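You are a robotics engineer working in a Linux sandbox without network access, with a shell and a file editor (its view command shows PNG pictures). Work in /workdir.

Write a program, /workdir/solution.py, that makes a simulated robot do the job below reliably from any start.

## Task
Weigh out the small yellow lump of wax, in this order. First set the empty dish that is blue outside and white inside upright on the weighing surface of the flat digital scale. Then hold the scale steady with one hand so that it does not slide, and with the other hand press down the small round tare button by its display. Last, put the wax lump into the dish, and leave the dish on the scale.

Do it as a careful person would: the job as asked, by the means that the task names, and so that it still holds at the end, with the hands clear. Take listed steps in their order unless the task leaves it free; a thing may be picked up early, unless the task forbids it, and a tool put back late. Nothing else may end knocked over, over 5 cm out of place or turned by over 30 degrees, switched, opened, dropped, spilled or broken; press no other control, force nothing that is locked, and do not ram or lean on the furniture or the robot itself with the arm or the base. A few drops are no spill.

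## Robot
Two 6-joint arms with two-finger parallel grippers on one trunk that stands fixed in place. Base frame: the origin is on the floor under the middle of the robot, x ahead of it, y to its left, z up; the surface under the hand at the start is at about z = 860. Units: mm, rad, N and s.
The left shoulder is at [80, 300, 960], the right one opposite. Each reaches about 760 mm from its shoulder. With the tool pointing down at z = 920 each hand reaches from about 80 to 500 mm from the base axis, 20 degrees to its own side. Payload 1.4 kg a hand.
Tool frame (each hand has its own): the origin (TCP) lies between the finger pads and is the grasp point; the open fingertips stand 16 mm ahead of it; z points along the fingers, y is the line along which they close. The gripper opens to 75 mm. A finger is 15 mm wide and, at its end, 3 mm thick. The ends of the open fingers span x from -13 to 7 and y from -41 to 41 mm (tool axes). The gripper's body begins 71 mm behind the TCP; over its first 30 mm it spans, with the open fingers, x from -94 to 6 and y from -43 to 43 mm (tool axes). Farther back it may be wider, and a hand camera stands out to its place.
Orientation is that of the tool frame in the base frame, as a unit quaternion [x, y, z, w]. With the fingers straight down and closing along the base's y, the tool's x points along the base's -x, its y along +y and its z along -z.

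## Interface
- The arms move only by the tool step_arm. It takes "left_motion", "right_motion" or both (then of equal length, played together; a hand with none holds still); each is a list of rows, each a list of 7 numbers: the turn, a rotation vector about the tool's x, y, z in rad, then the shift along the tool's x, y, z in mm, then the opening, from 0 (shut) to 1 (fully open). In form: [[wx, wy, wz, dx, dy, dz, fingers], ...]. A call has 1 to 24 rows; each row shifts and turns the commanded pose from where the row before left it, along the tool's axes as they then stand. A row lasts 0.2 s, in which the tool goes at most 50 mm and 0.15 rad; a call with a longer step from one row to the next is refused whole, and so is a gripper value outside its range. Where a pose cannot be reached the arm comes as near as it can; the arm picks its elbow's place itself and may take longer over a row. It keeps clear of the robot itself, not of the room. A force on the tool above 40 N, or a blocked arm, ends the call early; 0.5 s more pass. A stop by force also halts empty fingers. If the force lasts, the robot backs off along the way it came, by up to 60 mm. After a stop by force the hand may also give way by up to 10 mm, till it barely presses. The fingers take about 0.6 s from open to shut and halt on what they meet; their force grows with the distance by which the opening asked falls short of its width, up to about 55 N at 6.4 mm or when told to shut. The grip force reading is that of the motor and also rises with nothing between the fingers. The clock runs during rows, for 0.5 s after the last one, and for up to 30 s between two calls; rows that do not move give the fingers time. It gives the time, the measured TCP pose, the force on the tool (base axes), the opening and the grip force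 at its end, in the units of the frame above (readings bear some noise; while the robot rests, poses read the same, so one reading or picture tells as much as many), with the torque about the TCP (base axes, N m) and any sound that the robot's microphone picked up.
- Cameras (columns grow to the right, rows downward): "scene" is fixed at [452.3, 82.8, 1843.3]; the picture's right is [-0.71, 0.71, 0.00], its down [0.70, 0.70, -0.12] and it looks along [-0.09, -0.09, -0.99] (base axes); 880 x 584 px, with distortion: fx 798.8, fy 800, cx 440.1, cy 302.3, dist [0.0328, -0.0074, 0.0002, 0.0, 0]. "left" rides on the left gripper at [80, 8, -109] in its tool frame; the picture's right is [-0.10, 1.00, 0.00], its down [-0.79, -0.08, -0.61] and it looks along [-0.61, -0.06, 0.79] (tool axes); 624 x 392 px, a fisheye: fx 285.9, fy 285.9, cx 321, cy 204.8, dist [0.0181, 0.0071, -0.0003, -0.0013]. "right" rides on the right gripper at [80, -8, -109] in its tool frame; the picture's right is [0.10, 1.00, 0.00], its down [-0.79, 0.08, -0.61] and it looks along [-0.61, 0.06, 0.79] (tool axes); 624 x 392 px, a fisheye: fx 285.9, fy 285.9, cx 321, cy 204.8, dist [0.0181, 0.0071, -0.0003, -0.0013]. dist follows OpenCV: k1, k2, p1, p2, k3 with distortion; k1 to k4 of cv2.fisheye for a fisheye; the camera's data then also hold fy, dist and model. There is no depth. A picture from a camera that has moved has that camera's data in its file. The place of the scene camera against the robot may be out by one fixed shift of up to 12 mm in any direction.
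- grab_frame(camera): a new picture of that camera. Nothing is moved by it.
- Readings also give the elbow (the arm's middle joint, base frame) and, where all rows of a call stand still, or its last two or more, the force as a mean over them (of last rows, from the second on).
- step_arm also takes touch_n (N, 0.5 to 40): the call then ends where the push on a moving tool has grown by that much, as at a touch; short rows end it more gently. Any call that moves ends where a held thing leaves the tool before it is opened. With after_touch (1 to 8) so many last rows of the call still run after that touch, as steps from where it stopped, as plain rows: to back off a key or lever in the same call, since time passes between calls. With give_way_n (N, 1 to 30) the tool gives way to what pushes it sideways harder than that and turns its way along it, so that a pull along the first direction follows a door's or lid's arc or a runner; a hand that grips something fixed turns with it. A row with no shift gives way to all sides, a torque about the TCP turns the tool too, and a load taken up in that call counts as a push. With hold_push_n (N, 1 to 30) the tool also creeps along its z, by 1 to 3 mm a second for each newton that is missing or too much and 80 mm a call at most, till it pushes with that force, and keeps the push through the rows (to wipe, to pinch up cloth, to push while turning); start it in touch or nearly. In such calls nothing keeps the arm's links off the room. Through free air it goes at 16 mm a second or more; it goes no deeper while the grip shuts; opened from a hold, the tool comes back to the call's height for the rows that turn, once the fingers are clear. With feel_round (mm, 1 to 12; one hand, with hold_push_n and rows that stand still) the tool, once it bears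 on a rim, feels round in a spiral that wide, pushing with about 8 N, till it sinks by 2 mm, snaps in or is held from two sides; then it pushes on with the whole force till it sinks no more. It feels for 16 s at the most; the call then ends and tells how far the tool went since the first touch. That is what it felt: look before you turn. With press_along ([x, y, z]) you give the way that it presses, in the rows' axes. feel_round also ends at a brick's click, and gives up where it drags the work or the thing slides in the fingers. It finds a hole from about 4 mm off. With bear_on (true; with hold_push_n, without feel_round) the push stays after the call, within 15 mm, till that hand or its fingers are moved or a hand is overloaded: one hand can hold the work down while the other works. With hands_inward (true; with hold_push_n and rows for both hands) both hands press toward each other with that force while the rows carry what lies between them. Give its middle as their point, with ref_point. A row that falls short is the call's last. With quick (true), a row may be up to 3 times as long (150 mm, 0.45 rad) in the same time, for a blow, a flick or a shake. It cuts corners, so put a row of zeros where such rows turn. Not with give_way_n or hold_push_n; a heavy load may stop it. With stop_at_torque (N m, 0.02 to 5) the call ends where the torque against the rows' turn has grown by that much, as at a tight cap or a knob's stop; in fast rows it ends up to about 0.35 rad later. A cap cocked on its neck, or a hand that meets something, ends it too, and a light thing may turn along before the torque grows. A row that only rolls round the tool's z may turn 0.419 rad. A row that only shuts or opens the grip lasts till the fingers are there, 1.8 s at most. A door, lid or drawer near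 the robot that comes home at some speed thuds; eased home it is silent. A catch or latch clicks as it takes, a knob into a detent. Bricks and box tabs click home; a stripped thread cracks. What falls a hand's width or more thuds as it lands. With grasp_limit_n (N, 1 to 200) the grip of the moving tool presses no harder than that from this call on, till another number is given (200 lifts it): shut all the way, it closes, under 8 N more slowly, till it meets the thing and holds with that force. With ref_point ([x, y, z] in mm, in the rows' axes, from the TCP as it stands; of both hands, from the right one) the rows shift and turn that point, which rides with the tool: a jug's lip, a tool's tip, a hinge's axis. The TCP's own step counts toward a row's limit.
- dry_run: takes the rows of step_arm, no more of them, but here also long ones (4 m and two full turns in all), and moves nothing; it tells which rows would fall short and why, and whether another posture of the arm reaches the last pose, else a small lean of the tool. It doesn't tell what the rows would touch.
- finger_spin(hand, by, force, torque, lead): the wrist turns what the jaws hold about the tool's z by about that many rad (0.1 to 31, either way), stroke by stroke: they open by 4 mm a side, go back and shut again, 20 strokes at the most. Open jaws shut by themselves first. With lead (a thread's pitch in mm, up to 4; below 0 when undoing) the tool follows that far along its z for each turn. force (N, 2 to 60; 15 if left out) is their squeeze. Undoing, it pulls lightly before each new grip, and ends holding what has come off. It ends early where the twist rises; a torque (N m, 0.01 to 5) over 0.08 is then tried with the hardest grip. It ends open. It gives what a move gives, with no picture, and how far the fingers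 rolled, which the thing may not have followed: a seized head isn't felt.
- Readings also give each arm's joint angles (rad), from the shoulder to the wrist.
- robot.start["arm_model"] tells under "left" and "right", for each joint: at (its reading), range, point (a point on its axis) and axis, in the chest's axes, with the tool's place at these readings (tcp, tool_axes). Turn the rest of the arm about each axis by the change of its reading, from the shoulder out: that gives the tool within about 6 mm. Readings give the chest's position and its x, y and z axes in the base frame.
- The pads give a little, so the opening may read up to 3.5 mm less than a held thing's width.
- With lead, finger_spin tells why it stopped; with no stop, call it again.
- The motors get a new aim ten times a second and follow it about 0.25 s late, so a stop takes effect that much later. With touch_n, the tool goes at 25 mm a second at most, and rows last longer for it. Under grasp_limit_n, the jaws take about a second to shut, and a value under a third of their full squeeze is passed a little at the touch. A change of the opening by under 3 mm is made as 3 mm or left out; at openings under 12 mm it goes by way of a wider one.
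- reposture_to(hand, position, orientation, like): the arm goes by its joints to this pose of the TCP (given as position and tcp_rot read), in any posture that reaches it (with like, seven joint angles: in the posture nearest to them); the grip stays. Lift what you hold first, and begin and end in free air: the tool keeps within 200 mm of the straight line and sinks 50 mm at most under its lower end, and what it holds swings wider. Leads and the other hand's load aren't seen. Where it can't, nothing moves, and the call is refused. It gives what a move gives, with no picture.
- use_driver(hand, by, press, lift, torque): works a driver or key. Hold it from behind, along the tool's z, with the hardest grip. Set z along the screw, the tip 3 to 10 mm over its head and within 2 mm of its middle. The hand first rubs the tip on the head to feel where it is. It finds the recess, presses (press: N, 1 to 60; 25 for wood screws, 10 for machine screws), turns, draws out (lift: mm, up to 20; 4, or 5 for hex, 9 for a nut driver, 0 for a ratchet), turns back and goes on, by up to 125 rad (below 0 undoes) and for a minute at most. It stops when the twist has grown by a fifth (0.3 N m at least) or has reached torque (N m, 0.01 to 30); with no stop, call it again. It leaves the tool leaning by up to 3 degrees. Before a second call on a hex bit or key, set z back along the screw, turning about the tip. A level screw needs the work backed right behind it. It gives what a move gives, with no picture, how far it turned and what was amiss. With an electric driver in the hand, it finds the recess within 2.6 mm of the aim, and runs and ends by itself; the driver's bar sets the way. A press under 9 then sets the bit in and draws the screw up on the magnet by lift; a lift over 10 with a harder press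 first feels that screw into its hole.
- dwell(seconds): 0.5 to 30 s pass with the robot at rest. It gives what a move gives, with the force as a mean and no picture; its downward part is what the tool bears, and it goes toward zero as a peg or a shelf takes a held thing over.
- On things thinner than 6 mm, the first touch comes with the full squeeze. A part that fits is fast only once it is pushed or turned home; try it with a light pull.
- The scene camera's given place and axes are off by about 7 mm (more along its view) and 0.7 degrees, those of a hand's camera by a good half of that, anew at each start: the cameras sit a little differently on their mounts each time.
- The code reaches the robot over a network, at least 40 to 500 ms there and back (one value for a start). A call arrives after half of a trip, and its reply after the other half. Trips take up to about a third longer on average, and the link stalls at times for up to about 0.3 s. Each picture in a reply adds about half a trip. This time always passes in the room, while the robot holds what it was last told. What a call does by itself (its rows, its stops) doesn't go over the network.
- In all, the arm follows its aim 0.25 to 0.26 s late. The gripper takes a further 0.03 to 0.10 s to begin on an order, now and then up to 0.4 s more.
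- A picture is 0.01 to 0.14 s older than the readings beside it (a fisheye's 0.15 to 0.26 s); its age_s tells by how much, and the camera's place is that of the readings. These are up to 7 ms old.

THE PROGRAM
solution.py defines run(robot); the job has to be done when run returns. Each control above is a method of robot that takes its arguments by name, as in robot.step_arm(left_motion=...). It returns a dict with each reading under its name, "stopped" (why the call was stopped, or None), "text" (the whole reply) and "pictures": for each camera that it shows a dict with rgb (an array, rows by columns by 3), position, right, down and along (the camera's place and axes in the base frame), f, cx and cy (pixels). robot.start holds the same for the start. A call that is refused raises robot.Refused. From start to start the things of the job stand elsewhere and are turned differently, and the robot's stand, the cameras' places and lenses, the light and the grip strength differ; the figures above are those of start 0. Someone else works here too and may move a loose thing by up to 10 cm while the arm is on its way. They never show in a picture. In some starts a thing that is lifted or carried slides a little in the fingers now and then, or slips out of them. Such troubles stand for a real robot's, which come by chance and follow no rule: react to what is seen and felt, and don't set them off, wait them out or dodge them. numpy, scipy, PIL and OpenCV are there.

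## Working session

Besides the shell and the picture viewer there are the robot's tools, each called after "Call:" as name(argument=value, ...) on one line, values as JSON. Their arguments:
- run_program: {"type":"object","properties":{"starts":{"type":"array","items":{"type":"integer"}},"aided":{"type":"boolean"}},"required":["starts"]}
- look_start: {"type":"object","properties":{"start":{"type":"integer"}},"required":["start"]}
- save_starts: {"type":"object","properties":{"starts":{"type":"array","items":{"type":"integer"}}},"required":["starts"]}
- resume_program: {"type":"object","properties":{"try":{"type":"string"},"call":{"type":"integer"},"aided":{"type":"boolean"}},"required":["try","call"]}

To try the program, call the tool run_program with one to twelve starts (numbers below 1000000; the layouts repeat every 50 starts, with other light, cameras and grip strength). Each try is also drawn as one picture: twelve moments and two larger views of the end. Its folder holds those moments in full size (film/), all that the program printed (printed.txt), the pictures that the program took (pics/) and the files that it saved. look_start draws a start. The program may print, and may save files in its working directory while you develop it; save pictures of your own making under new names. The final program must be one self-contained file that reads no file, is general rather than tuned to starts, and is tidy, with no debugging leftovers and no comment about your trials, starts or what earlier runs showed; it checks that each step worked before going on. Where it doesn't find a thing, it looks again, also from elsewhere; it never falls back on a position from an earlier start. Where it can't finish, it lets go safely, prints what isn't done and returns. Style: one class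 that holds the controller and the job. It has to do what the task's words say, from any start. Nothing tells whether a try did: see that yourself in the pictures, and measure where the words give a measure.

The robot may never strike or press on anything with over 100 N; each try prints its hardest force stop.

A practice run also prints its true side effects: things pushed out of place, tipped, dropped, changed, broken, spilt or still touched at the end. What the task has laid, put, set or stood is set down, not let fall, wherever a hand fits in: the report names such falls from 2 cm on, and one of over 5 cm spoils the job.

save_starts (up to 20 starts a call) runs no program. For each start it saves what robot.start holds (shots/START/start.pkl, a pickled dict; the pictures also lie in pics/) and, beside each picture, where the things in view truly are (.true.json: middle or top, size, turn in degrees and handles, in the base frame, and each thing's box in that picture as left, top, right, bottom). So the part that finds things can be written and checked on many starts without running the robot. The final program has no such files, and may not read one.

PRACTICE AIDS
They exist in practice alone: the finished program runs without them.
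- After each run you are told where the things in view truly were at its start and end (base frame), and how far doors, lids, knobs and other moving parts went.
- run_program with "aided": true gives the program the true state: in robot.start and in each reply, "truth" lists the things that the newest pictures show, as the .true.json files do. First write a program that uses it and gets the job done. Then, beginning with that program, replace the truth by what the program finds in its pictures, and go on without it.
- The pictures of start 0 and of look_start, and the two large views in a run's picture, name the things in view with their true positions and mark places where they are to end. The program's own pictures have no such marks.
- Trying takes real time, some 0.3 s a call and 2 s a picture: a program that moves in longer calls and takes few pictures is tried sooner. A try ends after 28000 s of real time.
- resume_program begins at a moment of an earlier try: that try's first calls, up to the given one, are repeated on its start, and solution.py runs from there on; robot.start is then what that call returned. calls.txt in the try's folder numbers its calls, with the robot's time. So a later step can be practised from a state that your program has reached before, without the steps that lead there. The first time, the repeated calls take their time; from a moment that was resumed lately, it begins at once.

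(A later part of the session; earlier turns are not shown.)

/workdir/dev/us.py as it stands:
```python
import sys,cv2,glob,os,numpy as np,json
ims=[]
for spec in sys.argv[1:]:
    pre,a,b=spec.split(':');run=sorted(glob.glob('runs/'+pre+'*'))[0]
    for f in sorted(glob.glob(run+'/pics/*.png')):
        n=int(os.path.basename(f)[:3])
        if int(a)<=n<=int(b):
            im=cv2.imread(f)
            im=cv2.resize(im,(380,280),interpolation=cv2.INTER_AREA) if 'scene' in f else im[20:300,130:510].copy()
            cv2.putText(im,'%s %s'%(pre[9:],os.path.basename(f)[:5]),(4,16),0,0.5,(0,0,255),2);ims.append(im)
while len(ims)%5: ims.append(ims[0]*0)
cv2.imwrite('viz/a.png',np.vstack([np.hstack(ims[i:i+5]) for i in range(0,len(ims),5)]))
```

Call:
run_program(starts=[1035,1036,1037,1038,1039,1040,1041,1042,1043,1044,1045,1046])

```text
start 1035: the program ran to its end; ended at 227 s after 90 calls; force stops 0; side effects: none; picture: runs/060_start1035/film.png
truly, at the start (base frame, mm): weighing dish middle [550.0, 144.0, 875.0], turned -133.0 degrees; pigment scale pan top [553.0, -71.0, 878.0], turned -80.0 degrees; pigment scale middle [535.0, -74.0, 869.0], turned -80.0 degrees; pigment scale tare button middle [460.0, -143.0, 879.0], slid to -0.0 (shut 0.0, open 2.0); wax lump middle [428.0, -203.0, 865.0], turned -59.0 degrees; white tissue middle [747.0, -224.0, 861.0], its own corners [[718.0, -150.0, 861.0], [677.0, -262.0, 860.0], [775.0, -298.0, 860.0], [816.0, -186.0, 862.0]], 100% lying open; lilac tissue middle [749.0, -203.0, 860.0], its own corners [[727.0, -126.0, 860.0], [676.0, -234.0, 860.0], [771.0, -279.0, 860.0], [822.0, -171.0, 860.0]], 100% lying open; pigment spoon middle [750.0, 275.0, 867.0], turned 5.0 degrees;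 granite grinding slab middle [765.0, 435.0, 870.0], turned -87.0 degrees; pencil middle [771.0, -142.0, 863.0], turned 157.0 degrees; birch painting panel middle [780.0, -470.0, 869.0], turned -94.0 degrees; navy jar lid middle [784.0, 131.0, 865.0], turned -90.0 degrees; porcelain muller middle [685.0, 610.0, 911.0], turned -90.0 degrees; batch stamp middle [630.0, -670.0, 899.0], turned -90.0 degrees; recipe card middle [480.0, -730.0, 860.0], its own corners [[438.0, -669.0, 860.0], [447.0, -796.0, 860.0], [522.0, -791.0, 860.0], [513.0, -664.0, 860.0]], 100% lying open; red pigment jar middle [782.0, -83.0, 917.0], turned -90.0 degrees
truly, at the end (base frame, mm): weighing dish middle [568.0, -77.0, 893.0], turned 169.0 degrees; pigment scale pan top [553.0, -71.0, 878.0], turned -80.0 degrees; pigment scale middle [535.0, -74.0, 869.0], turned -80.0 degrees; pigment scale tare button middle [460.0, -143.0, 879.0], slid to -0.0 (shut 0.0, open 2.0); wax lump middle [569.0, -76.0, 891.0], turned -104.0 degrees; recipe card middle [480.0, -730.0, 860.0], its own corners [[438.0, -669.0, 860.0], [447.0, -796.0, 860.0], [522.0, -791.0, 860.0], [513.0, -664.0, 860.0]], 100% lying open; pestle middle [507.0, 779.0, 954.0], turned -34.0 degrees; mortar middle [536.0, 760.0, 905.0], turned -60.0 degrees; batch stamp middle [630.0, -670.0, 899.0], turned -90.0 degrees; porcelain muller middle [685.0, 610.0, 911.0], turned -90.0 degrees; ink pad middle [530.0, -900.0, 868.0], turned -90.0 degrees
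truly, parts that move: pigment scale tare button slides from 0 (shut) to 2 (open) mm: -0 at the start, -0 to 2 on the way, -0 at the end
Trouble: a thing was moved as the hand came near.
The wax is weighed out.

start 1036: the program ran to its end; ended at 213 s after 90 calls; force stops 0; side effects: none; picture: runs/060_start1036/film.png
truly, at the start (base frame, mm): weighing dish middle [654.0, 167.0, 875.0], turned 36.0 degrees; pigment scale pan top [593.0, 0.0, 878.0], turned -90.0 degrees; pigment scale middle [575.0, 0.0, 869.0], turned -90.0 degrees; pigment scale tare button middle [489.0, -55.0, 879.0], slid to -0.0 (shut 0.0, open 2.0); wax lump middle [682.0, -167.0, 865.0], turned 141.0 degrees; recipe card middle [530.0, -680.0, 860.0], its own corners [[488.0, -619.0, 860.0], [497.0, -746.0, 860.0], [572.0, -741.0, 860.0], [563.0, -614.0, 860.0]], 100% lying open; white tissue middle [797.0, -174.0, 861.0], its own corners [[768.0, -100.0, 861.0], [727.0, -212.0, 860.0], [825.0, -248.0, 860.0], [866.0, -136.0, 862.0]], 100% lying open; batch stamp middle [680.0, -620.0, 899.0], turned -90.0 degrees; lilac tissue middle [799.0, -153.0, 860.0], its own corners [[777.0, -76.0, 860.0], [726.0, -184.0, 860.0], [821.0, -229.0, 860.0], [872.0, -121.0, 860.0]], 100% lying open; pigment spoon middle [800.0, 325.0, 867.0], turned 5.0 degrees; birch painting panel middle [830.0, -420.0, 869.0], turned -94.0 degrees
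truly, at the end (base frame, mm): weighing dish middle [597.0, -9.0, 893.0], turned 12.0 degrees; pigment scale pan top [593.0, 0.0, 878.0], turned -90.0 degrees; pigment scale middle [575.0, 0.0, 869.0], turned -90.0 degrees; pigment scale tare button middle [489.0, -55.0, 879.0], slid to -0.0 (shut 0.0, open 2.0); wax lump middle [598.0, -8.0, 891.0], turned 158.0 degrees; recipe card middle [530.0, -680.0, 860.0], its own corners [[488.0, -619.0, 860.0], [497.0, -746.0, 860.0], [572.0, -741.0, 860.0], [563.0, -614.0, 860.0]], 100% lying open; batch stamp middle [680.0, -620.0, 899.0], turned -90.0 degrees; ink pad middle [580.0, -850.0, 868.0], turned -90.0 degrees
truly, parts that move: pigment scale tare button slides from 0 (shut) to 2 (open) mm: -0 at the start, -0 to 2 on the way, -0 at the end
The wax is weighed out.

start 1037: the program ran to its end; ended at 194 s after 86 calls; force stops 0; side effects: none; picture: runs/060_start1037/film.png
truly, at the start (base frame, mm): weighing dish middle [596.0, 154.0, 875.0], turned 168.0 degrees; pigment scale pan top [626.0, -30.0, 878.0], turned -86.0 degrees; pigment scale middle [608.0, -31.0, 869.0], turned -86.0 degrees; pigment scale tare button middle [526.0, -91.0, 879.0], slid to -0.0 (shut 0.0, open 2.0); wax lump middle [639.0, -199.0, 865.0], turned -134.0 degrees; white tissue middle [797.0, -224.0, 861.0], its own corners [[768.0, -150.0, 861.0], [727.0, -262.0, 860.0], [825.0, -298.0, 860.0], [866.0, -186.0, 862.0]], 100% lying open; lilac tissue middle [799.0, -203.0, 860.0], its own corners [[777.0, -126.0, 860.0], [726.0, -234.0, 860.0], [821.0, -279.0, 860.0], [872.0, -171.0, 860.0]], 100% lying open; pigment spoon middle [800.0, 275.0, 867.0], turned 5.0 degrees; granite grinding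 slab middle [815.0, 435.0, 870.0], turned -87.0 degrees
truly, at the end (base frame, mm): weighing dish middle [627.0, -28.0, 893.0], turned 154.0 degrees; pigment scale pan top [626.0, -30.0, 878.0], turned -86.0 degrees; pigment scale middle [608.0, -31.0, 869.0], turned -86.0 degrees; pigment scale tare button middle [526.0, -92.0, 879.0], slid to -0.0 (shut 0.0, open 2.0); wax lump middle [629.0, -27.0, 891.0], turned -120.0 degrees; recipe card middle [530.0, -730.0, 860.0], its own corners [[488.0, -669.0, 860.0], [497.0, -796.0, 860.0], [572.0, -791.0, 860.0], [563.0, -664.0, 860.0]], 100% lying open; pestle middle [557.0, 779.0, 954.0], turned -34.0 degrees; mortar middle [586.0, 760.0, 905.0], turned -60.0 degrees; batch stamp middle [680.0, -670.0, 899.0], turned -90.0 degrees; porcelain muller middle [735.0, 610.0, 911.0], turned -90.0 degrees
truly, parts that move: pigment scale tare button slides from 0 (shut) to 2 (open) mm: -0 at the start, -0 to 2 on the way, -0 at the end
The wax is weighed out.

start 1038: the program ran to its end; ended at 187 s after 81 calls; force stops 0; side effects: none; picture: runs/060_start1038/film.png
truly, at the start (base frame, mm): weighing dish middle [393.0, 71.0, 875.0], turned 72.0 degrees; pigment scale pan top [519.0, -137.0, 878.0], turned -102.0 degrees; pigment scale middle [501.0, -133.0, 869.0], turned -102.0 degrees; pigment scale tare button middle [406.0, -170.0, 879.0], slid to -0.0 (shut 0.0, open 2.0); wax lump middle [496.0, -387.0, 865.0], turned -2.0 degrees; white tissue middle [697.0, -274.0, 861.0], its own corners [[668.0, -200.0, 861.0], [627.0, -312.0, 860.0], [725.0, -348.0, 860.0], [766.0, -236.0, 862.0]], 100% lying open; lilac tissue middle [699.0, -253.0, 860.0], its own corners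 [[677.0, -176.0, 860.0], [626.0, -284.0, 860.0], [721.0, -329.0, 860.0], [772.0, -221.0, 860.0]], 100% lying open; granite grinding slab middle [715.0, 385.0, 870.0], turned -87.0 degrees; pigment spoon middle [700.0, 225.0, 867.0], turned 5.0 degrees; pencil middle [721.0, -192.0, 863.0], turned 157.0 degrees; porcelain muller middle [635.0, 560.0, 911.0], turned -90.0 degrees; red pigment jar middle [732.0, -133.0, 917.0], turned -90.0 degrees; birch painting panel middle [730.0, -520.0, 869.0], turned -94.0 degrees; red-stained jar lid middle [697.0, -37.0, 865.0], turned 90.0 degrees; navy jar lid middle [734.0, 81.0, 865.0], turned -90.0 degrees; ochre pigment jar middle [794.0, -178.0, 918.0], turned -90.0 degrees
truly, at the end (base frame, mm): weighing dish middle [522.0, -153.0, 893.0], turned 60.0 degrees; pigment scale pan top [519.0, -137.0, 878.0], turned -101.0 degrees; pigment scale middle [501.0, -133.0, 869.0], turned -101.0 degrees; pigment scale tare button middle [406.0, -170.0, 879.0], slid to -0.0 (shut 0.0, open 2.0); wax lump middle [523.0, -152.0, 891.0], turned 34.0 degrees; recipe card middle [430.0, -780.0, 860.0], its own corners [[388.0, -719.0, 860.0], [397.0, -846.0, 860.0], [472.0, -841.0, 860.0], [463.0, -714.0, 860.0]], 100% lying open; batch stamp middle [580.0, -720.0, 899.0], turned -90.0 degrees; birch painting panel middle [730.0, -520.0, 869.0], turned -94.0 degrees; granite grinding slab middle [715.0, 385.0, 870.0], turned -87.0 degrees
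truly, parts that move: pigment scale tare button slides from 0 (shut) to 2 (open) mm: -0 at the start, -0 to 2 on the way, -0 at the end
The wax is weighed out.

start 1039: the program ran to its end; ended at 202 s after 84 calls; force stops 0; side effects: none; picture: runs/060_start1039/film.png
truly, at the start (base frame, mm): weighing dish middle [509.0, 221.0, 875.0], turned 53.0 degrees; pigment scale pan top [560.0, 21.0, 878.0], turned -108.0 degrees; pigment scale middle [543.0, 27.0, 869.0], turned -108.0 degrees; pigment scale tare button middle [444.0, 2.0, 879.0], slid to -0.0 (shut 0.0, open 2.0); wax lump middle [466.0, -239.0, 865.0], turned -99.0 degrees; white tissue middle [747.0, -174.0, 861.0], its own corners [[718.0, -100.0, 861.0], [677.0, -212.0, 860.0], [775.0, -248.0, 860.0], [816.0, -136.0, 862.0]], 100% lying open; pigment spoon middle [750.0, 325.0, 867.0], turned 5.0 degrees; lilac tissue middle [749.0, -153.0, 860.0], its own corners [[727.0, -76.0, 860.0], [676.0, -184.0, 860.0], [771.0, -229.0, 860.0], [822.0, -121.0, 860.0]], 100% lying open; recipe card middle [480.0, -680.0, 860.0], its own corners [[438.0, -619.0, 860.0], [447.0, -746.0, 860.0], [522.0, -741.0, 860.0], [513.0, -614.0, 860.0]], 100% lying open; batch stamp middle [630.0, -620.0, 899.0], turned -90.0 degrees; birch painting panel middle [780.0, -420.0, 869.0], turned -94.0 degrees; navy jar lid middle [784.0, 181.0, 865.0], turned -90.0 degrees; granite grinding slab middle [765.0, 485.0, 870.0], turned -87.0 degrees; red-stained jar lid middle [747.0, 63.0, 865.0], turned 90.0 degrees; pencil middle [771.0, -92.0, 863.0], turned 157.0 degrees
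truly, at the end (base frame, mm): weighing dish middle [541.0, 16.0, 893.0], turned 34.0 degrees; pigment scale pan top [560.0, 21.0, 878.0], turned -108.0 degrees; pigment scale middle [543.0, 27.0, 869.0], turned -108.0 degrees; pigment scale tare button middle [444.0, 2.0, 879.0], slid to -0.0 (shut 0.0, open 2.0); wax lump middle [549.0, 22.0, 891.0], turned -73.0 degrees; recipe card middle [480.0, -680.0, 860.0], its own corners [[438.0, -619.0, 860.0], [447.0, -746.0, 860.0], [522.0, -741.0, 860.0], [513.0, -614.0, 860.0]], 100% lying open; mortar middle [536.0, 810.0, 905.0], turned -60.0 degrees; ink pad middle [530.0, -850.0, 868.0], turned -90.0 degrees; porcelain muller middle [685.0, 660.0, 911.0], turned -90.0 degrees
truly, parts that move: pigment scale tare button slides from 0 (shut) to 2 (open) mm: -0 at the start, -0 to 2 on the way, -0 at the end
The wax is weighed out.

start 1040: the program ran to its end; ended at 256 s after 105 calls; force stops 0; side effects: none; picture: runs/060_start1040/film.png
truly, at the start (base frame, mm): weighing dish middle [601.0, 139.0, 875.0], turned 90.0 degrees; pigment scale pan top [513.0, -29.0, 878.0], turned -83.0 degrees; pigment scale middle [495.0, -31.0, 869.0], turned -83.0 degrees; pigment scale tare button middle [417.0, -97.0, 879.0], slid to -0.0 (shut 0.0, open 2.0); wax lump middle [506.0, -188.0, 865.0], turned 126.0 degrees; white tissue middle [747.0, -224.0, 861.0], its own corners [[718.0, -150.0, 861.0], [677.0, -262.0, 860.0], [775.0, -298.0, 860.0], [816.0, -186.0, 862.0]], 100% lying open; lilac tissue middle [749.0, -203.0, 860.0], its own corners [[727.0, -126.0, 860.0], [676.0, -234.0, 860.0], [771.0, -279.0, 860.0], [822.0, -171.0, 860.0]], 100% lying open; pigment spoon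 middle [750.0, 275.0, 867.0], turned 5.0 degrees; granite grinding slab middle [765.0, 435.0, 870.0], turned -87.0 degrees; pencil middle [771.0, -142.0, 863.0], turned 157.0 degrees; birch painting panel middle [780.0, -470.0, 869.0], turned -94.0 degrees; navy jar lid middle [784.0, 131.0, 865.0], turned -90.0 degrees; porcelain muller middle [685.0, 610.0, 911.0], turned -90.0 degrees; batch stamp middle [630.0, -670.0, 899.0], turned -90.0 degrees; recipe card middle [480.0, -730.0, 860.0], its own corners [[438.0, -669.0, 860.0], [447.0, -796.0, 860.0], [522.0, -791.0, 860.0], [513.0, -664.0, 860.0]], 100% lying open; red pigment jar middle [782.0, -83.0, 917.0], turned -90.0 degrees
truly, at the end (base frame, mm): weighing dish middle [521.0, -36.0, 893.0], turned 74.0 degrees; pigment scale pan top [513.0, -29.0, 878.0], turned -83.0 degrees; pigment scale middle [495.0, -31.0, 869.0], turned -83.0 degrees; pigment scale tare button middle [417.0, -97.0, 879.0], slid to -0.0 (shut 0.0, open 2.0); wax lump middle [518.0, -34.0, 891.0], turned 80.0 degrees; recipe card middle [480.0, -730.0, 860.0], its own corners [[438.0, -669.0, 860.0], [447.0, -796.0, 860.0], [522.0, -791.0, 860.0], [513.0, -664.0, 860.0]], 100% lying open; batch stamp middle [630.0, -670.0, 899.0], turned -90.0 degrees; porcelain muller middle [685.0, 610.0, 911.0], turned -90.0 degrees; ink pad middle [530.0, -900.0, 868.0], turned -90.0 degrees
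truly, parts that move: pigment scale tare button slides from 0 (shut) to 2 (open) mm: -0 at the start, -0 to 2 on the way, -0 at the end
Trouble: the scale or the dish was moved.
The wax is weighed out.

start 1041: the program ran to its end; ended at 190 s after 82 calls; force stops 0; side effects: none; picture: runs/060_start1041/film.png
truly, at the start (base frame, mm): weighing dish middle [555.0, 124.0, 875.0], turned -142.0 degrees; pigment scale pan top [448.0, -163.0, 878.0], turned -76.0 degrees; pigment scale middle [431.0, -167.0, 869.0], turned -76.0 degrees; pigment scale tare button middle [360.0, -241.0, 879.0], slid to -0.0 (shut 0.0, open 2.0); wax lump middle [430.0, -349.0, 865.0], turned -74.0 degrees; granite grinding slab middle [715.0, 385.0, 870.0], turned -87.0 degrees; pigment spoon middle [700.0, 225.0, 867.0], turned 5.0 degrees; porcelain muller middle [635.0, 560.0, 911.0], turned -90.0 degrees; white tissue middle [697.0, -274.0, 861.0], its own corners [[668.0, -200.0, 861.0], [627.0, -312.0, 860.0], [725.0, -348.0, 860.0], [766.0, -236.0, 862.0]], 100% lying open; lilac tissue middle [699.0, -253.0, 860.0], its own corners [[677.0, -176.0, 860.0], [626.0, -284.0, 860.0], [721.0, -329.0, 860.0], [772.0, -221.0, 860.0]], 100% lying open; navy jar lid middle [734.0, 81.0, 865.0], turned -90.0 degrees; mortar middle [486.0, 710.0, 905.0], turned -60.0 degrees; pencil middle [721.0, -192.0, 863.0], turned 157.0 degrees; dish of linseed oil middle [745.0, 565.0, 875.0], turned -90.0 degrees
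truly, at the end (base frame, mm): weighing dish middle [452.0, -164.0, 893.0], turned -169.0 degrees; pigment scale pan top [449.0, -163.0, 878.0], turned -76.0 degrees; pigment scale middle [431.0, -167.0, 869.0], turned -76.0 degrees; pigment scale tare button middle [361.0, -241.0, 879.0], slid to -0.0 (shut 0.0, open 2.0); wax lump middle [454.0, -163.0, 891.0], turned -66.0 degrees; mortar middle [486.0, 710.0, 905.0], turned -60.0 degrees; recipe card middle [430.0, -780.0, 860.0], its own corners [[388.0, -719.0, 860.0], [397.0, -846.0, 860.0], [472.0, -841.0, 860.0], [463.0, -714.0, 860.0]], 100% lying open; porcelain muller middle [635.0, 560.0, 911.0], turned -90.0 degrees; batch stamp middle [580.0, -720.0, 899.0], turned -90.0 degrees; birch painting panel middle [730.0, -520.0, 869.0], turned -94.0 degrees
truly, parts that move: pigment scale tare button slides from 0 (shut) to 2 (open) mm: -0 at the start, -0 to 2 on the way, -0 at the end
The wax is weighed out.

start 1042: the program ran to its end; ended at 200 s after 79 calls; force stops 0; side effects: none; picture: runs/060_start1042/film.png
truly, at the start (base frame, mm): weighing dish middle [437.0, 96.0, 875.0], turned -11.0 degrees; pigment scale pan top [496.0, -63.0, 878.0], turned -82.0 degrees; pigment scale middle [478.0, -66.0, 869.0], turned -82.0 degrees; pigment scale tare button middle [401.0, -133.0, 879.0], slid to -0.0 (shut 0.0, open 2.0); wax lump middle [512.0, -268.0, 865.0], turned 47.0 degrees; white tissue middle [697.0, -224.0, 861.0], its own corners [[668.0, -150.0, 861.0], [627.0, -262.0, 860.0], [725.0, -298.0, 860.0], [766.0, -186.0, 862.0]], 100% lying open; lilac tissue middle [699.0, -203.0, 860.0], its own corners [[677.0, -126.0, 860.0], [626.0, -234.0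, 860.0], [721.0, -279.0, 860.0], [772.0, -171.0, 860.0]], 100% lying open; pigment spoon middle [700.0, 275.0, 867.0], turned 5.0 degrees; granite grinding slab middle [715.0, 435.0, 870.0], turned -87.0 degrees; pencil middle [721.0, -142.0, 863.0], turned 157.0 degrees; birch painting panel middle [730.0, -470.0, 869.0], turned -94.0 degrees; navy jar lid middle [734.0, 131.0, 865.0], turned -90.0 degrees; porcelain muller middle [635.0, 610.0, 911.0], turned -90.0 degrees; red pigment jar middle [732.0, -83.0, 917.0], turned -90.0 degrees; batch stamp middle [580.0, -670.0, 899.0], turned -90.0 degrees; red-stained jar lid middle [697.0, 13.0, 865.0], turned 90.0 degrees
truly, at the end (base frame, mm): weighing dish middle [502.0, -58.0, 893.0], turned -30.0 degrees; pigment scale pan top [496.0, -64.0, 878.0], turned -82.0 degrees; pigment scale middle [478.0, -66.0, 869.0], turned -82.0 degrees; pigment scale tare button middle [401.0, -133.0, 879.0], slid to -0.0 (shut 0.0, open 2.0); wax lump middle [503.0, -58.0, 891.0], turned -2.0 degrees; recipe card middle [430.0, -730.0, 860.0], its own corners [[388.0, -669.0, 860.0], [397.0, -796.0, 860.0], [472.0, -791.0, 860.0], [463.0, -664.0, 860.0]], 100% lying open; pestle middle [457.0, 779.0, 954.0], turned -34.0 degrees; mortar middle [486.0, 760.0, 905.0], turned -60.0 degrees; batch stamp middle [580.0, -670.0, 899.0], turned -90.0 degrees; porcelain muller middle [635.0, 610.0, 911.0], turned -90.0 degrees; ink pad middle [480.0, -900.0, 868.0], turned -90.0 degrees; granite grinding slab middle [715.0, 435.0, 870.0], turned -87.0 degrees; birch painting panel middle [730.0, -470.0, 869.0], turned -94.0 degrees
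truly, parts that move: pigment scale tare button slides from 0 (shut) to 2 (open) mm: -0 at the start, -0 to 2 on the way, -0 at the end
The wax is weighed out.

start 1043: the program ran to its end; ended at 197 s after 87 calls; force stops 0; side effects: none; picture: runs/060_start1043/film.png
truly, at the start (base frame, mm): weighing dish middle [593.0, 205.0, 875.0], turned 9.0 degrees; pigment scale pan top [556.0, -41.0, 878.0], turned -90.0 degrees; pigment scale middle [538.0, -41.0, 869.0], turned -90.0 degrees; pigment scale tare button middle [452.0, -96.0, 879.0], slid to -0.0 (shut 0.0, open 2.0); wax lump middle [447.0, -312.0, 865.0], turned -60.0 degrees; white tissue middle [747.0, -224.0, 861.0], its own corners [[718.0, -150.0, 861.0], [677.0, -262.0, 860.0], [775.0, -298.0, 860.0], [816.0, -186.0, 862.0]], 100% lying open; lilac tissue middle [749.0, -203.0, 860.0], its own corners [[727.0, -126.0, 860.0], [676.0, -234.0, 860.0], [771.0, -279.0, 860.0], [822.0, -171.0, 860.0]], 100% lying open; pigment spoon middle [750.0, 275.0, 867.0], turned 5.0 degrees; granite grinding slab middle [765.0, 435.0, 870.0], turned -87.0 degrees; pencil middle [771.0, -142.0, 863.0], turned 157.0 degrees; birch painting panel middle [780.0, -470.0, 869.0], turned -94.0 degrees; porcelain muller middle [685.0, 610.0, 911.0], turned -90.0 degrees; navy jar lid middle [784.0, 131.0, 865.0], turned -90.0 degrees; batch stamp middle [630.0, -670.0, 899.0], turned -90.0 degrees; recipe card middle [480.0, -730.0, 860.0], its own corners [[438.0, -669.0, 860.0], [447.0, -796.0, 860.0], [522.0, -791.0, 860.0], [513.0, -664.0, 860.0]], 100% lying open; red pigment jar middle [782.0, -83.0, 917.0], turned -90.0 degrees
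truly, at the end (base frame, mm): weighing dish middle [564.0, -49.0, 893.0], turned -19.0 degrees; pigment scale pan top [556.0, -41.0, 878.0], turned -90.0 degrees; pigment scale middle [538.0, -41.0, 869.0], turned -90.0 degrees; pigment scale tare button middle [452.0, -96.0, 879.0], slid to -0.0 (shut 0.0, open 2.0); wax lump middle [561.0, -46.0, 891.0], turned -27.0 degrees; recipe card middle [480.0, -730.0, 860.0], its own corners [[438.0, -669.0, 860.0], [447.0, -796.0, 860.0], [522.0, -791.0, 860.0], [513.0, -664.0, 860.0]], 100% lying open; batch stamp middle [630.0, -670.0, 899.0], turned -90.0 degrees; porcelain muller middle [685.0, 610.0, 911.0], turned -90.0 degrees; ink pad middle [530.0, -900.0, 868.0], turned -90.0 degrees
truly, parts that move: pigment scale tare button slides from 0 (shut) to 2 (open) mm: -0 at the start, -0 to 2 on the way, -0 at the end
The wax is weighed out.

start 1044: the program ran to its end; ended at 866 s after 249 calls; force stops 0; side effects: none; picture: runs/060_start1044/film.png
truly, at the start (base frame, mm): weighing dish middle [429.0, 130.0, 875.0], turned -98.0 degrees; pigment scale pan top [556.0, -118.0, 878.0], turned -101.0 degrees; pigment scale middle [538.0, -115.0, 869.0], turned -101.0 degrees; pigment scale tare button middle [443.0, -153.0, 879.0], slid to -0.0 (shut 0.0, open 2.0); wax lump middle [528.0, -309.0, 865.0], turned 92.0 degrees; white tissue middle [747.0, -274.0, 861.0], its own corners [[718.0, -200.0, 861.0], [677.0, -312.0, 860.0], [775.0, -348.0, 860.0], [816.0, -236.0, 862.0]], 100% lying open; lilac tissue middle [749.0, -253.0, 860.0], its own corners [[727.0, -176.0, 860.0], [676.0, -284.0, 860.0], [771.0, -329.0, 860.0], [822.0, -221.0, 860.0]], 100% lying open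; granite grinding slab middle [765.0, 385.0, 870.0], turned -87.0 degrees; pigment spoon middle [750.0, 225.0, 867.0], turned 5.0 degrees; porcelain muller middle [685.0, 560.0, 911.0], turned -90.0 degrees; pencil middle [771.0, -192.0, 863.0], turned 157.0 degrees; red pigment jar middle [782.0, -133.0, 917.0], turned -90.0 degrees; mortar middle [536.0, 710.0, 905.0], turned -60.0 degrees; red-stained jar lid middle [747.0, -37.0, 865.0], turned 90.0 degrees; birch painting panel middle [780.0, -520.0, 869.0], turned -94.0 degrees; navy jar lid middle [784.0, 81.0, 865.0], turned -90.0 degrees
truly, at the end (base frame, mm): weighing dish middle [557.0, -9.0, 884.0], turned 155.0 degrees; pigment scale pan top [556.0, -118.0, 878.0], turned -100.0 degrees; pigment scale middle [538.0, -115.0, 869.0], turned -100.0 degrees; pigment scale tare button middle [443.0, -153.0, 879.0], slid to -0.0 (shut 0.0, open 2.0); wax lump middle [528.0, -309.0, 865.0], turned 92.0 degrees; pestle middle [507.0, 729.0, 954.0], turned -34.0 degrees; mortar middle [536.0, 710.0, 905.0], turned -60.0 degrees; recipe card middle [480.0, -780.0, 860.0], its own corners [[438.0, -719.0, 860.0], [447.0, -846.0, 860.0], [522.0, -841.0, 860.0], [513.0, -714.0, 860.0]], 100% lying open; batch stamp middle [630.0, -720.0, 899.0], turned -90.0 degrees; porcelain muller middle [685.0, 560.0, 911.0], turned -90.0 degrees
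truly, parts that move: pigment scale tare button slides from 0 (shut) to 2 (open) mm: -0 at the start, -0 to -0 on the way, -0 at the end
Trouble: the right hand was stopped (stopped in row 6 (right hand): the held thing left the tool; the commanded pose is now the measured one).
Trouble: the left hand was stopped (stopped in row 9 (left hand): the held thing left the tool; the commanded pose is now the measured one).
Trouble: the right hand was stopped (stopped in row 8 (right hand): the held thing left the tool; the commanded pose is now the measured one).
Trouble: the hand cannot see the dish.
Trouble: the hand cannot see the dish.
Trouble: the hand cannot see the dish.
Trouble: the hand cannot see the dish.
Trouble: the hand cannot see the dish.
Trouble: the hand cannot see the dish.
Trouble: the hand cannot see the dish.
Not done: set the dish on the scale; tare the scale while holding it; put the wax into the dish.

start 1045: the program ran to its end; ended at 318 s after 116 calls; force stops 0; side effects: none; picture: runs/060_start1045/film.png
truly, at the start (base frame, mm): weighing dish middle [653.0, 238.0, 875.0], turned 3.0 degrees; pigment scale pan top [683.0, 7.0, 878.0], turned -61.0 degrees; pigment scale middle [667.0, -2.0, 869.0], turned -61.0 degrees; pigment scale tare button middle [619.0, -92.0, 879.0], slid to -0.0 (shut 0.0, open 2.0); wax lump middle [559.0, -272.0, 865.0], turned 103.0 degrees; recipe card middle [630.0, -680.0, 860.0], its own corners [[588.0, -619.0, 860.0], [597.0, -746.0, 860.0], [672.0, -741.0, 860.0], [663.0, -614.0, 860.0]], 100% lying open
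truly, at the end (base frame, mm): weighing dish middle [686.0, 15.0, 893.0], turned -8.0 degrees; pigment scale pan top [683.0, 7.0, 878.0], turned -61.0 degrees; pigment scale middle [667.0, -2.0, 869.0], turned -61.0 degrees; pigment scale tare button middle [619.0, -92.0, 879.0], slid to -0.0 (shut 0.0, open 2.0); wax lump middle [703.0, 23.0, 891.0], turned 17.0 degrees; recipe card middle [630.0, -680.0, 860.0], its own corners [[588.0, -619.0, 860.0], [597.0, -746.0, 860.0], [672.0, -741.0, 860.0], [663.0, -614.0, 860.0]], 100% lying open
truly, parts that move: pigment scale tare button slides from 0 (shut) to 2 (open) mm: -0 at the start, -0 to 2 on the way, -0 at the end
Trouble: the dish slid in the fingers.
Trouble: the left hand was stopped (stopped in row 7 (left hand): the held thing left the tool; the commanded pose is now the measured one).
Trouble: a thing was moved as the hand came near.
The wax is weighed out.

start 1046: the program ran to its end; ended at 191 s after 77 calls; force stops 0; side effects: none; picture: runs/060_start1046/film.png
truly, at the start (base frame, mm): weighing dish middle [496.0, 201.0, 875.0], turned -85.0 degrees; pigment scale pan top [480.0, -18.0, 878.0], turned -86.0 degrees; pigment scale middle [462.0, -19.0, 869.0], turned -86.0 degrees; pigment scale tare button middle [380.0, -79.0, 879.0], slid to -0.0 (shut 0.0, open 2.0); wax lump middle [388.0, -187.0, 865.0], turned -26.0 degrees; white tissue middle [697.0, -224.0, 861.0], its own corners [[668.0, -150.0, 861.0], [627.0, -262.0, 860.0], [725.0, -298.0, 860.0], [766.0, -186.0, 862.0]], 100% lying open; lilac tissue middle [699.0, -203.0, 860.0], its own corners [[677.0, -126.0, 860.0], [626.0, -234.0, 860.0], [721.0, -279.0, 860.0], [772.0, -171.0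, 860.0]], 100% lying open; pigment spoon middle [700.0, 275.0, 867.0], turned 5.0 degrees; granite grinding slab middle [715.0, 435.0, 870.0], turned -87.0 degrees; pencil middle [721.0, -142.0, 863.0], turned 157.0 degrees; birch painting panel middle [730.0, -470.0, 869.0], turned -94.0 degrees; navy jar lid middle [734.0, 131.0, 865.0], turned -90.0 degrees; porcelain muller middle [635.0, 610.0, 911.0], turned -90.0 degrees; red pigment jar middle [732.0, -83.0, 917.0], turned -90.0 degrees; batch stamp middle [580.0, -670.0, 899.0], turned -90.0 degrees; red-stained jar lid middle [697.0, 13.0, 865.0], turned 90.0 degrees
truly, at the end (base frame, mm): weighing dish middle [494.0, -24.0, 893.0], turned -102.0 degrees; pigment scale pan top [480.0, -18.0, 878.0], turned -86.0 degrees; pigment scale middle [462.0, -19.0, 869.0], turned -86.0 degrees; pigment scale tare button middle [380.0, -80.0, 879.0], slid to -0.0 (shut 0.0, open 2.0); wax lump middle [497.0, -18.0, 891.0], turned 13.0 degrees; recipe card middle [430.0, -730.0, 860.0], its own corners [[388.0, -669.0, 860.0], [397.0, -796.0, 860.0], [472.0, -791.0, 860.0], [463.0, -664.0, 860.0]], 100% lying open; batch stamp middle [580.0, -670.0, 899.0], turned -90.0 degrees; porcelain muller middle [635.0, 610.0, 911.0], turned -90.0 degrees; ink pad middle [480.0, -900.0, 868.0], turned -90.0 degrees; granite grinding slab middle [715.0, 435.0, 870.0], turned -87.0 degrees; birch painting panel middle [730.0, -470.0, 869.0], turned -94.0 degrees
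truly, parts that move: pigment scale tare button slides from 0 (shut) to 2 (open) mm: -0 at the start, -0 to 2 on the way, -0 at the end
The wax is weighed out.
```

```bash
cd /workdir; ls runs/060_start1044/pics | grep png | sed 's/.png//' | tr '\n' ' ' | cut -c1-900; python3 dev/us.py 060_start1044:5:125
```

```text
000_left 000_right 000_scene 007_scene 014_right 016_right 020_right 029_scene 035_left 038_left 042_left 053_scene 059_right 061_right 065_right 075_scene 079_right 086_right 094_right 101_left 109_right 115_left 121_right 125_scene 128_right 133_right 139_left 143_scene 146_right 151_right 157_left 159_left 162_scene 166_right 170_scene 173_right 178_right 183_right 190_left 197_right 202_left 208_left 210_left 215_scene 219_right 221_right 226_scene 229_right 233_right 239_right 245_left 252_right 258_left 263_left 266_scene 269_right 273_right 279_right 285_left 292_right 297_left 
```

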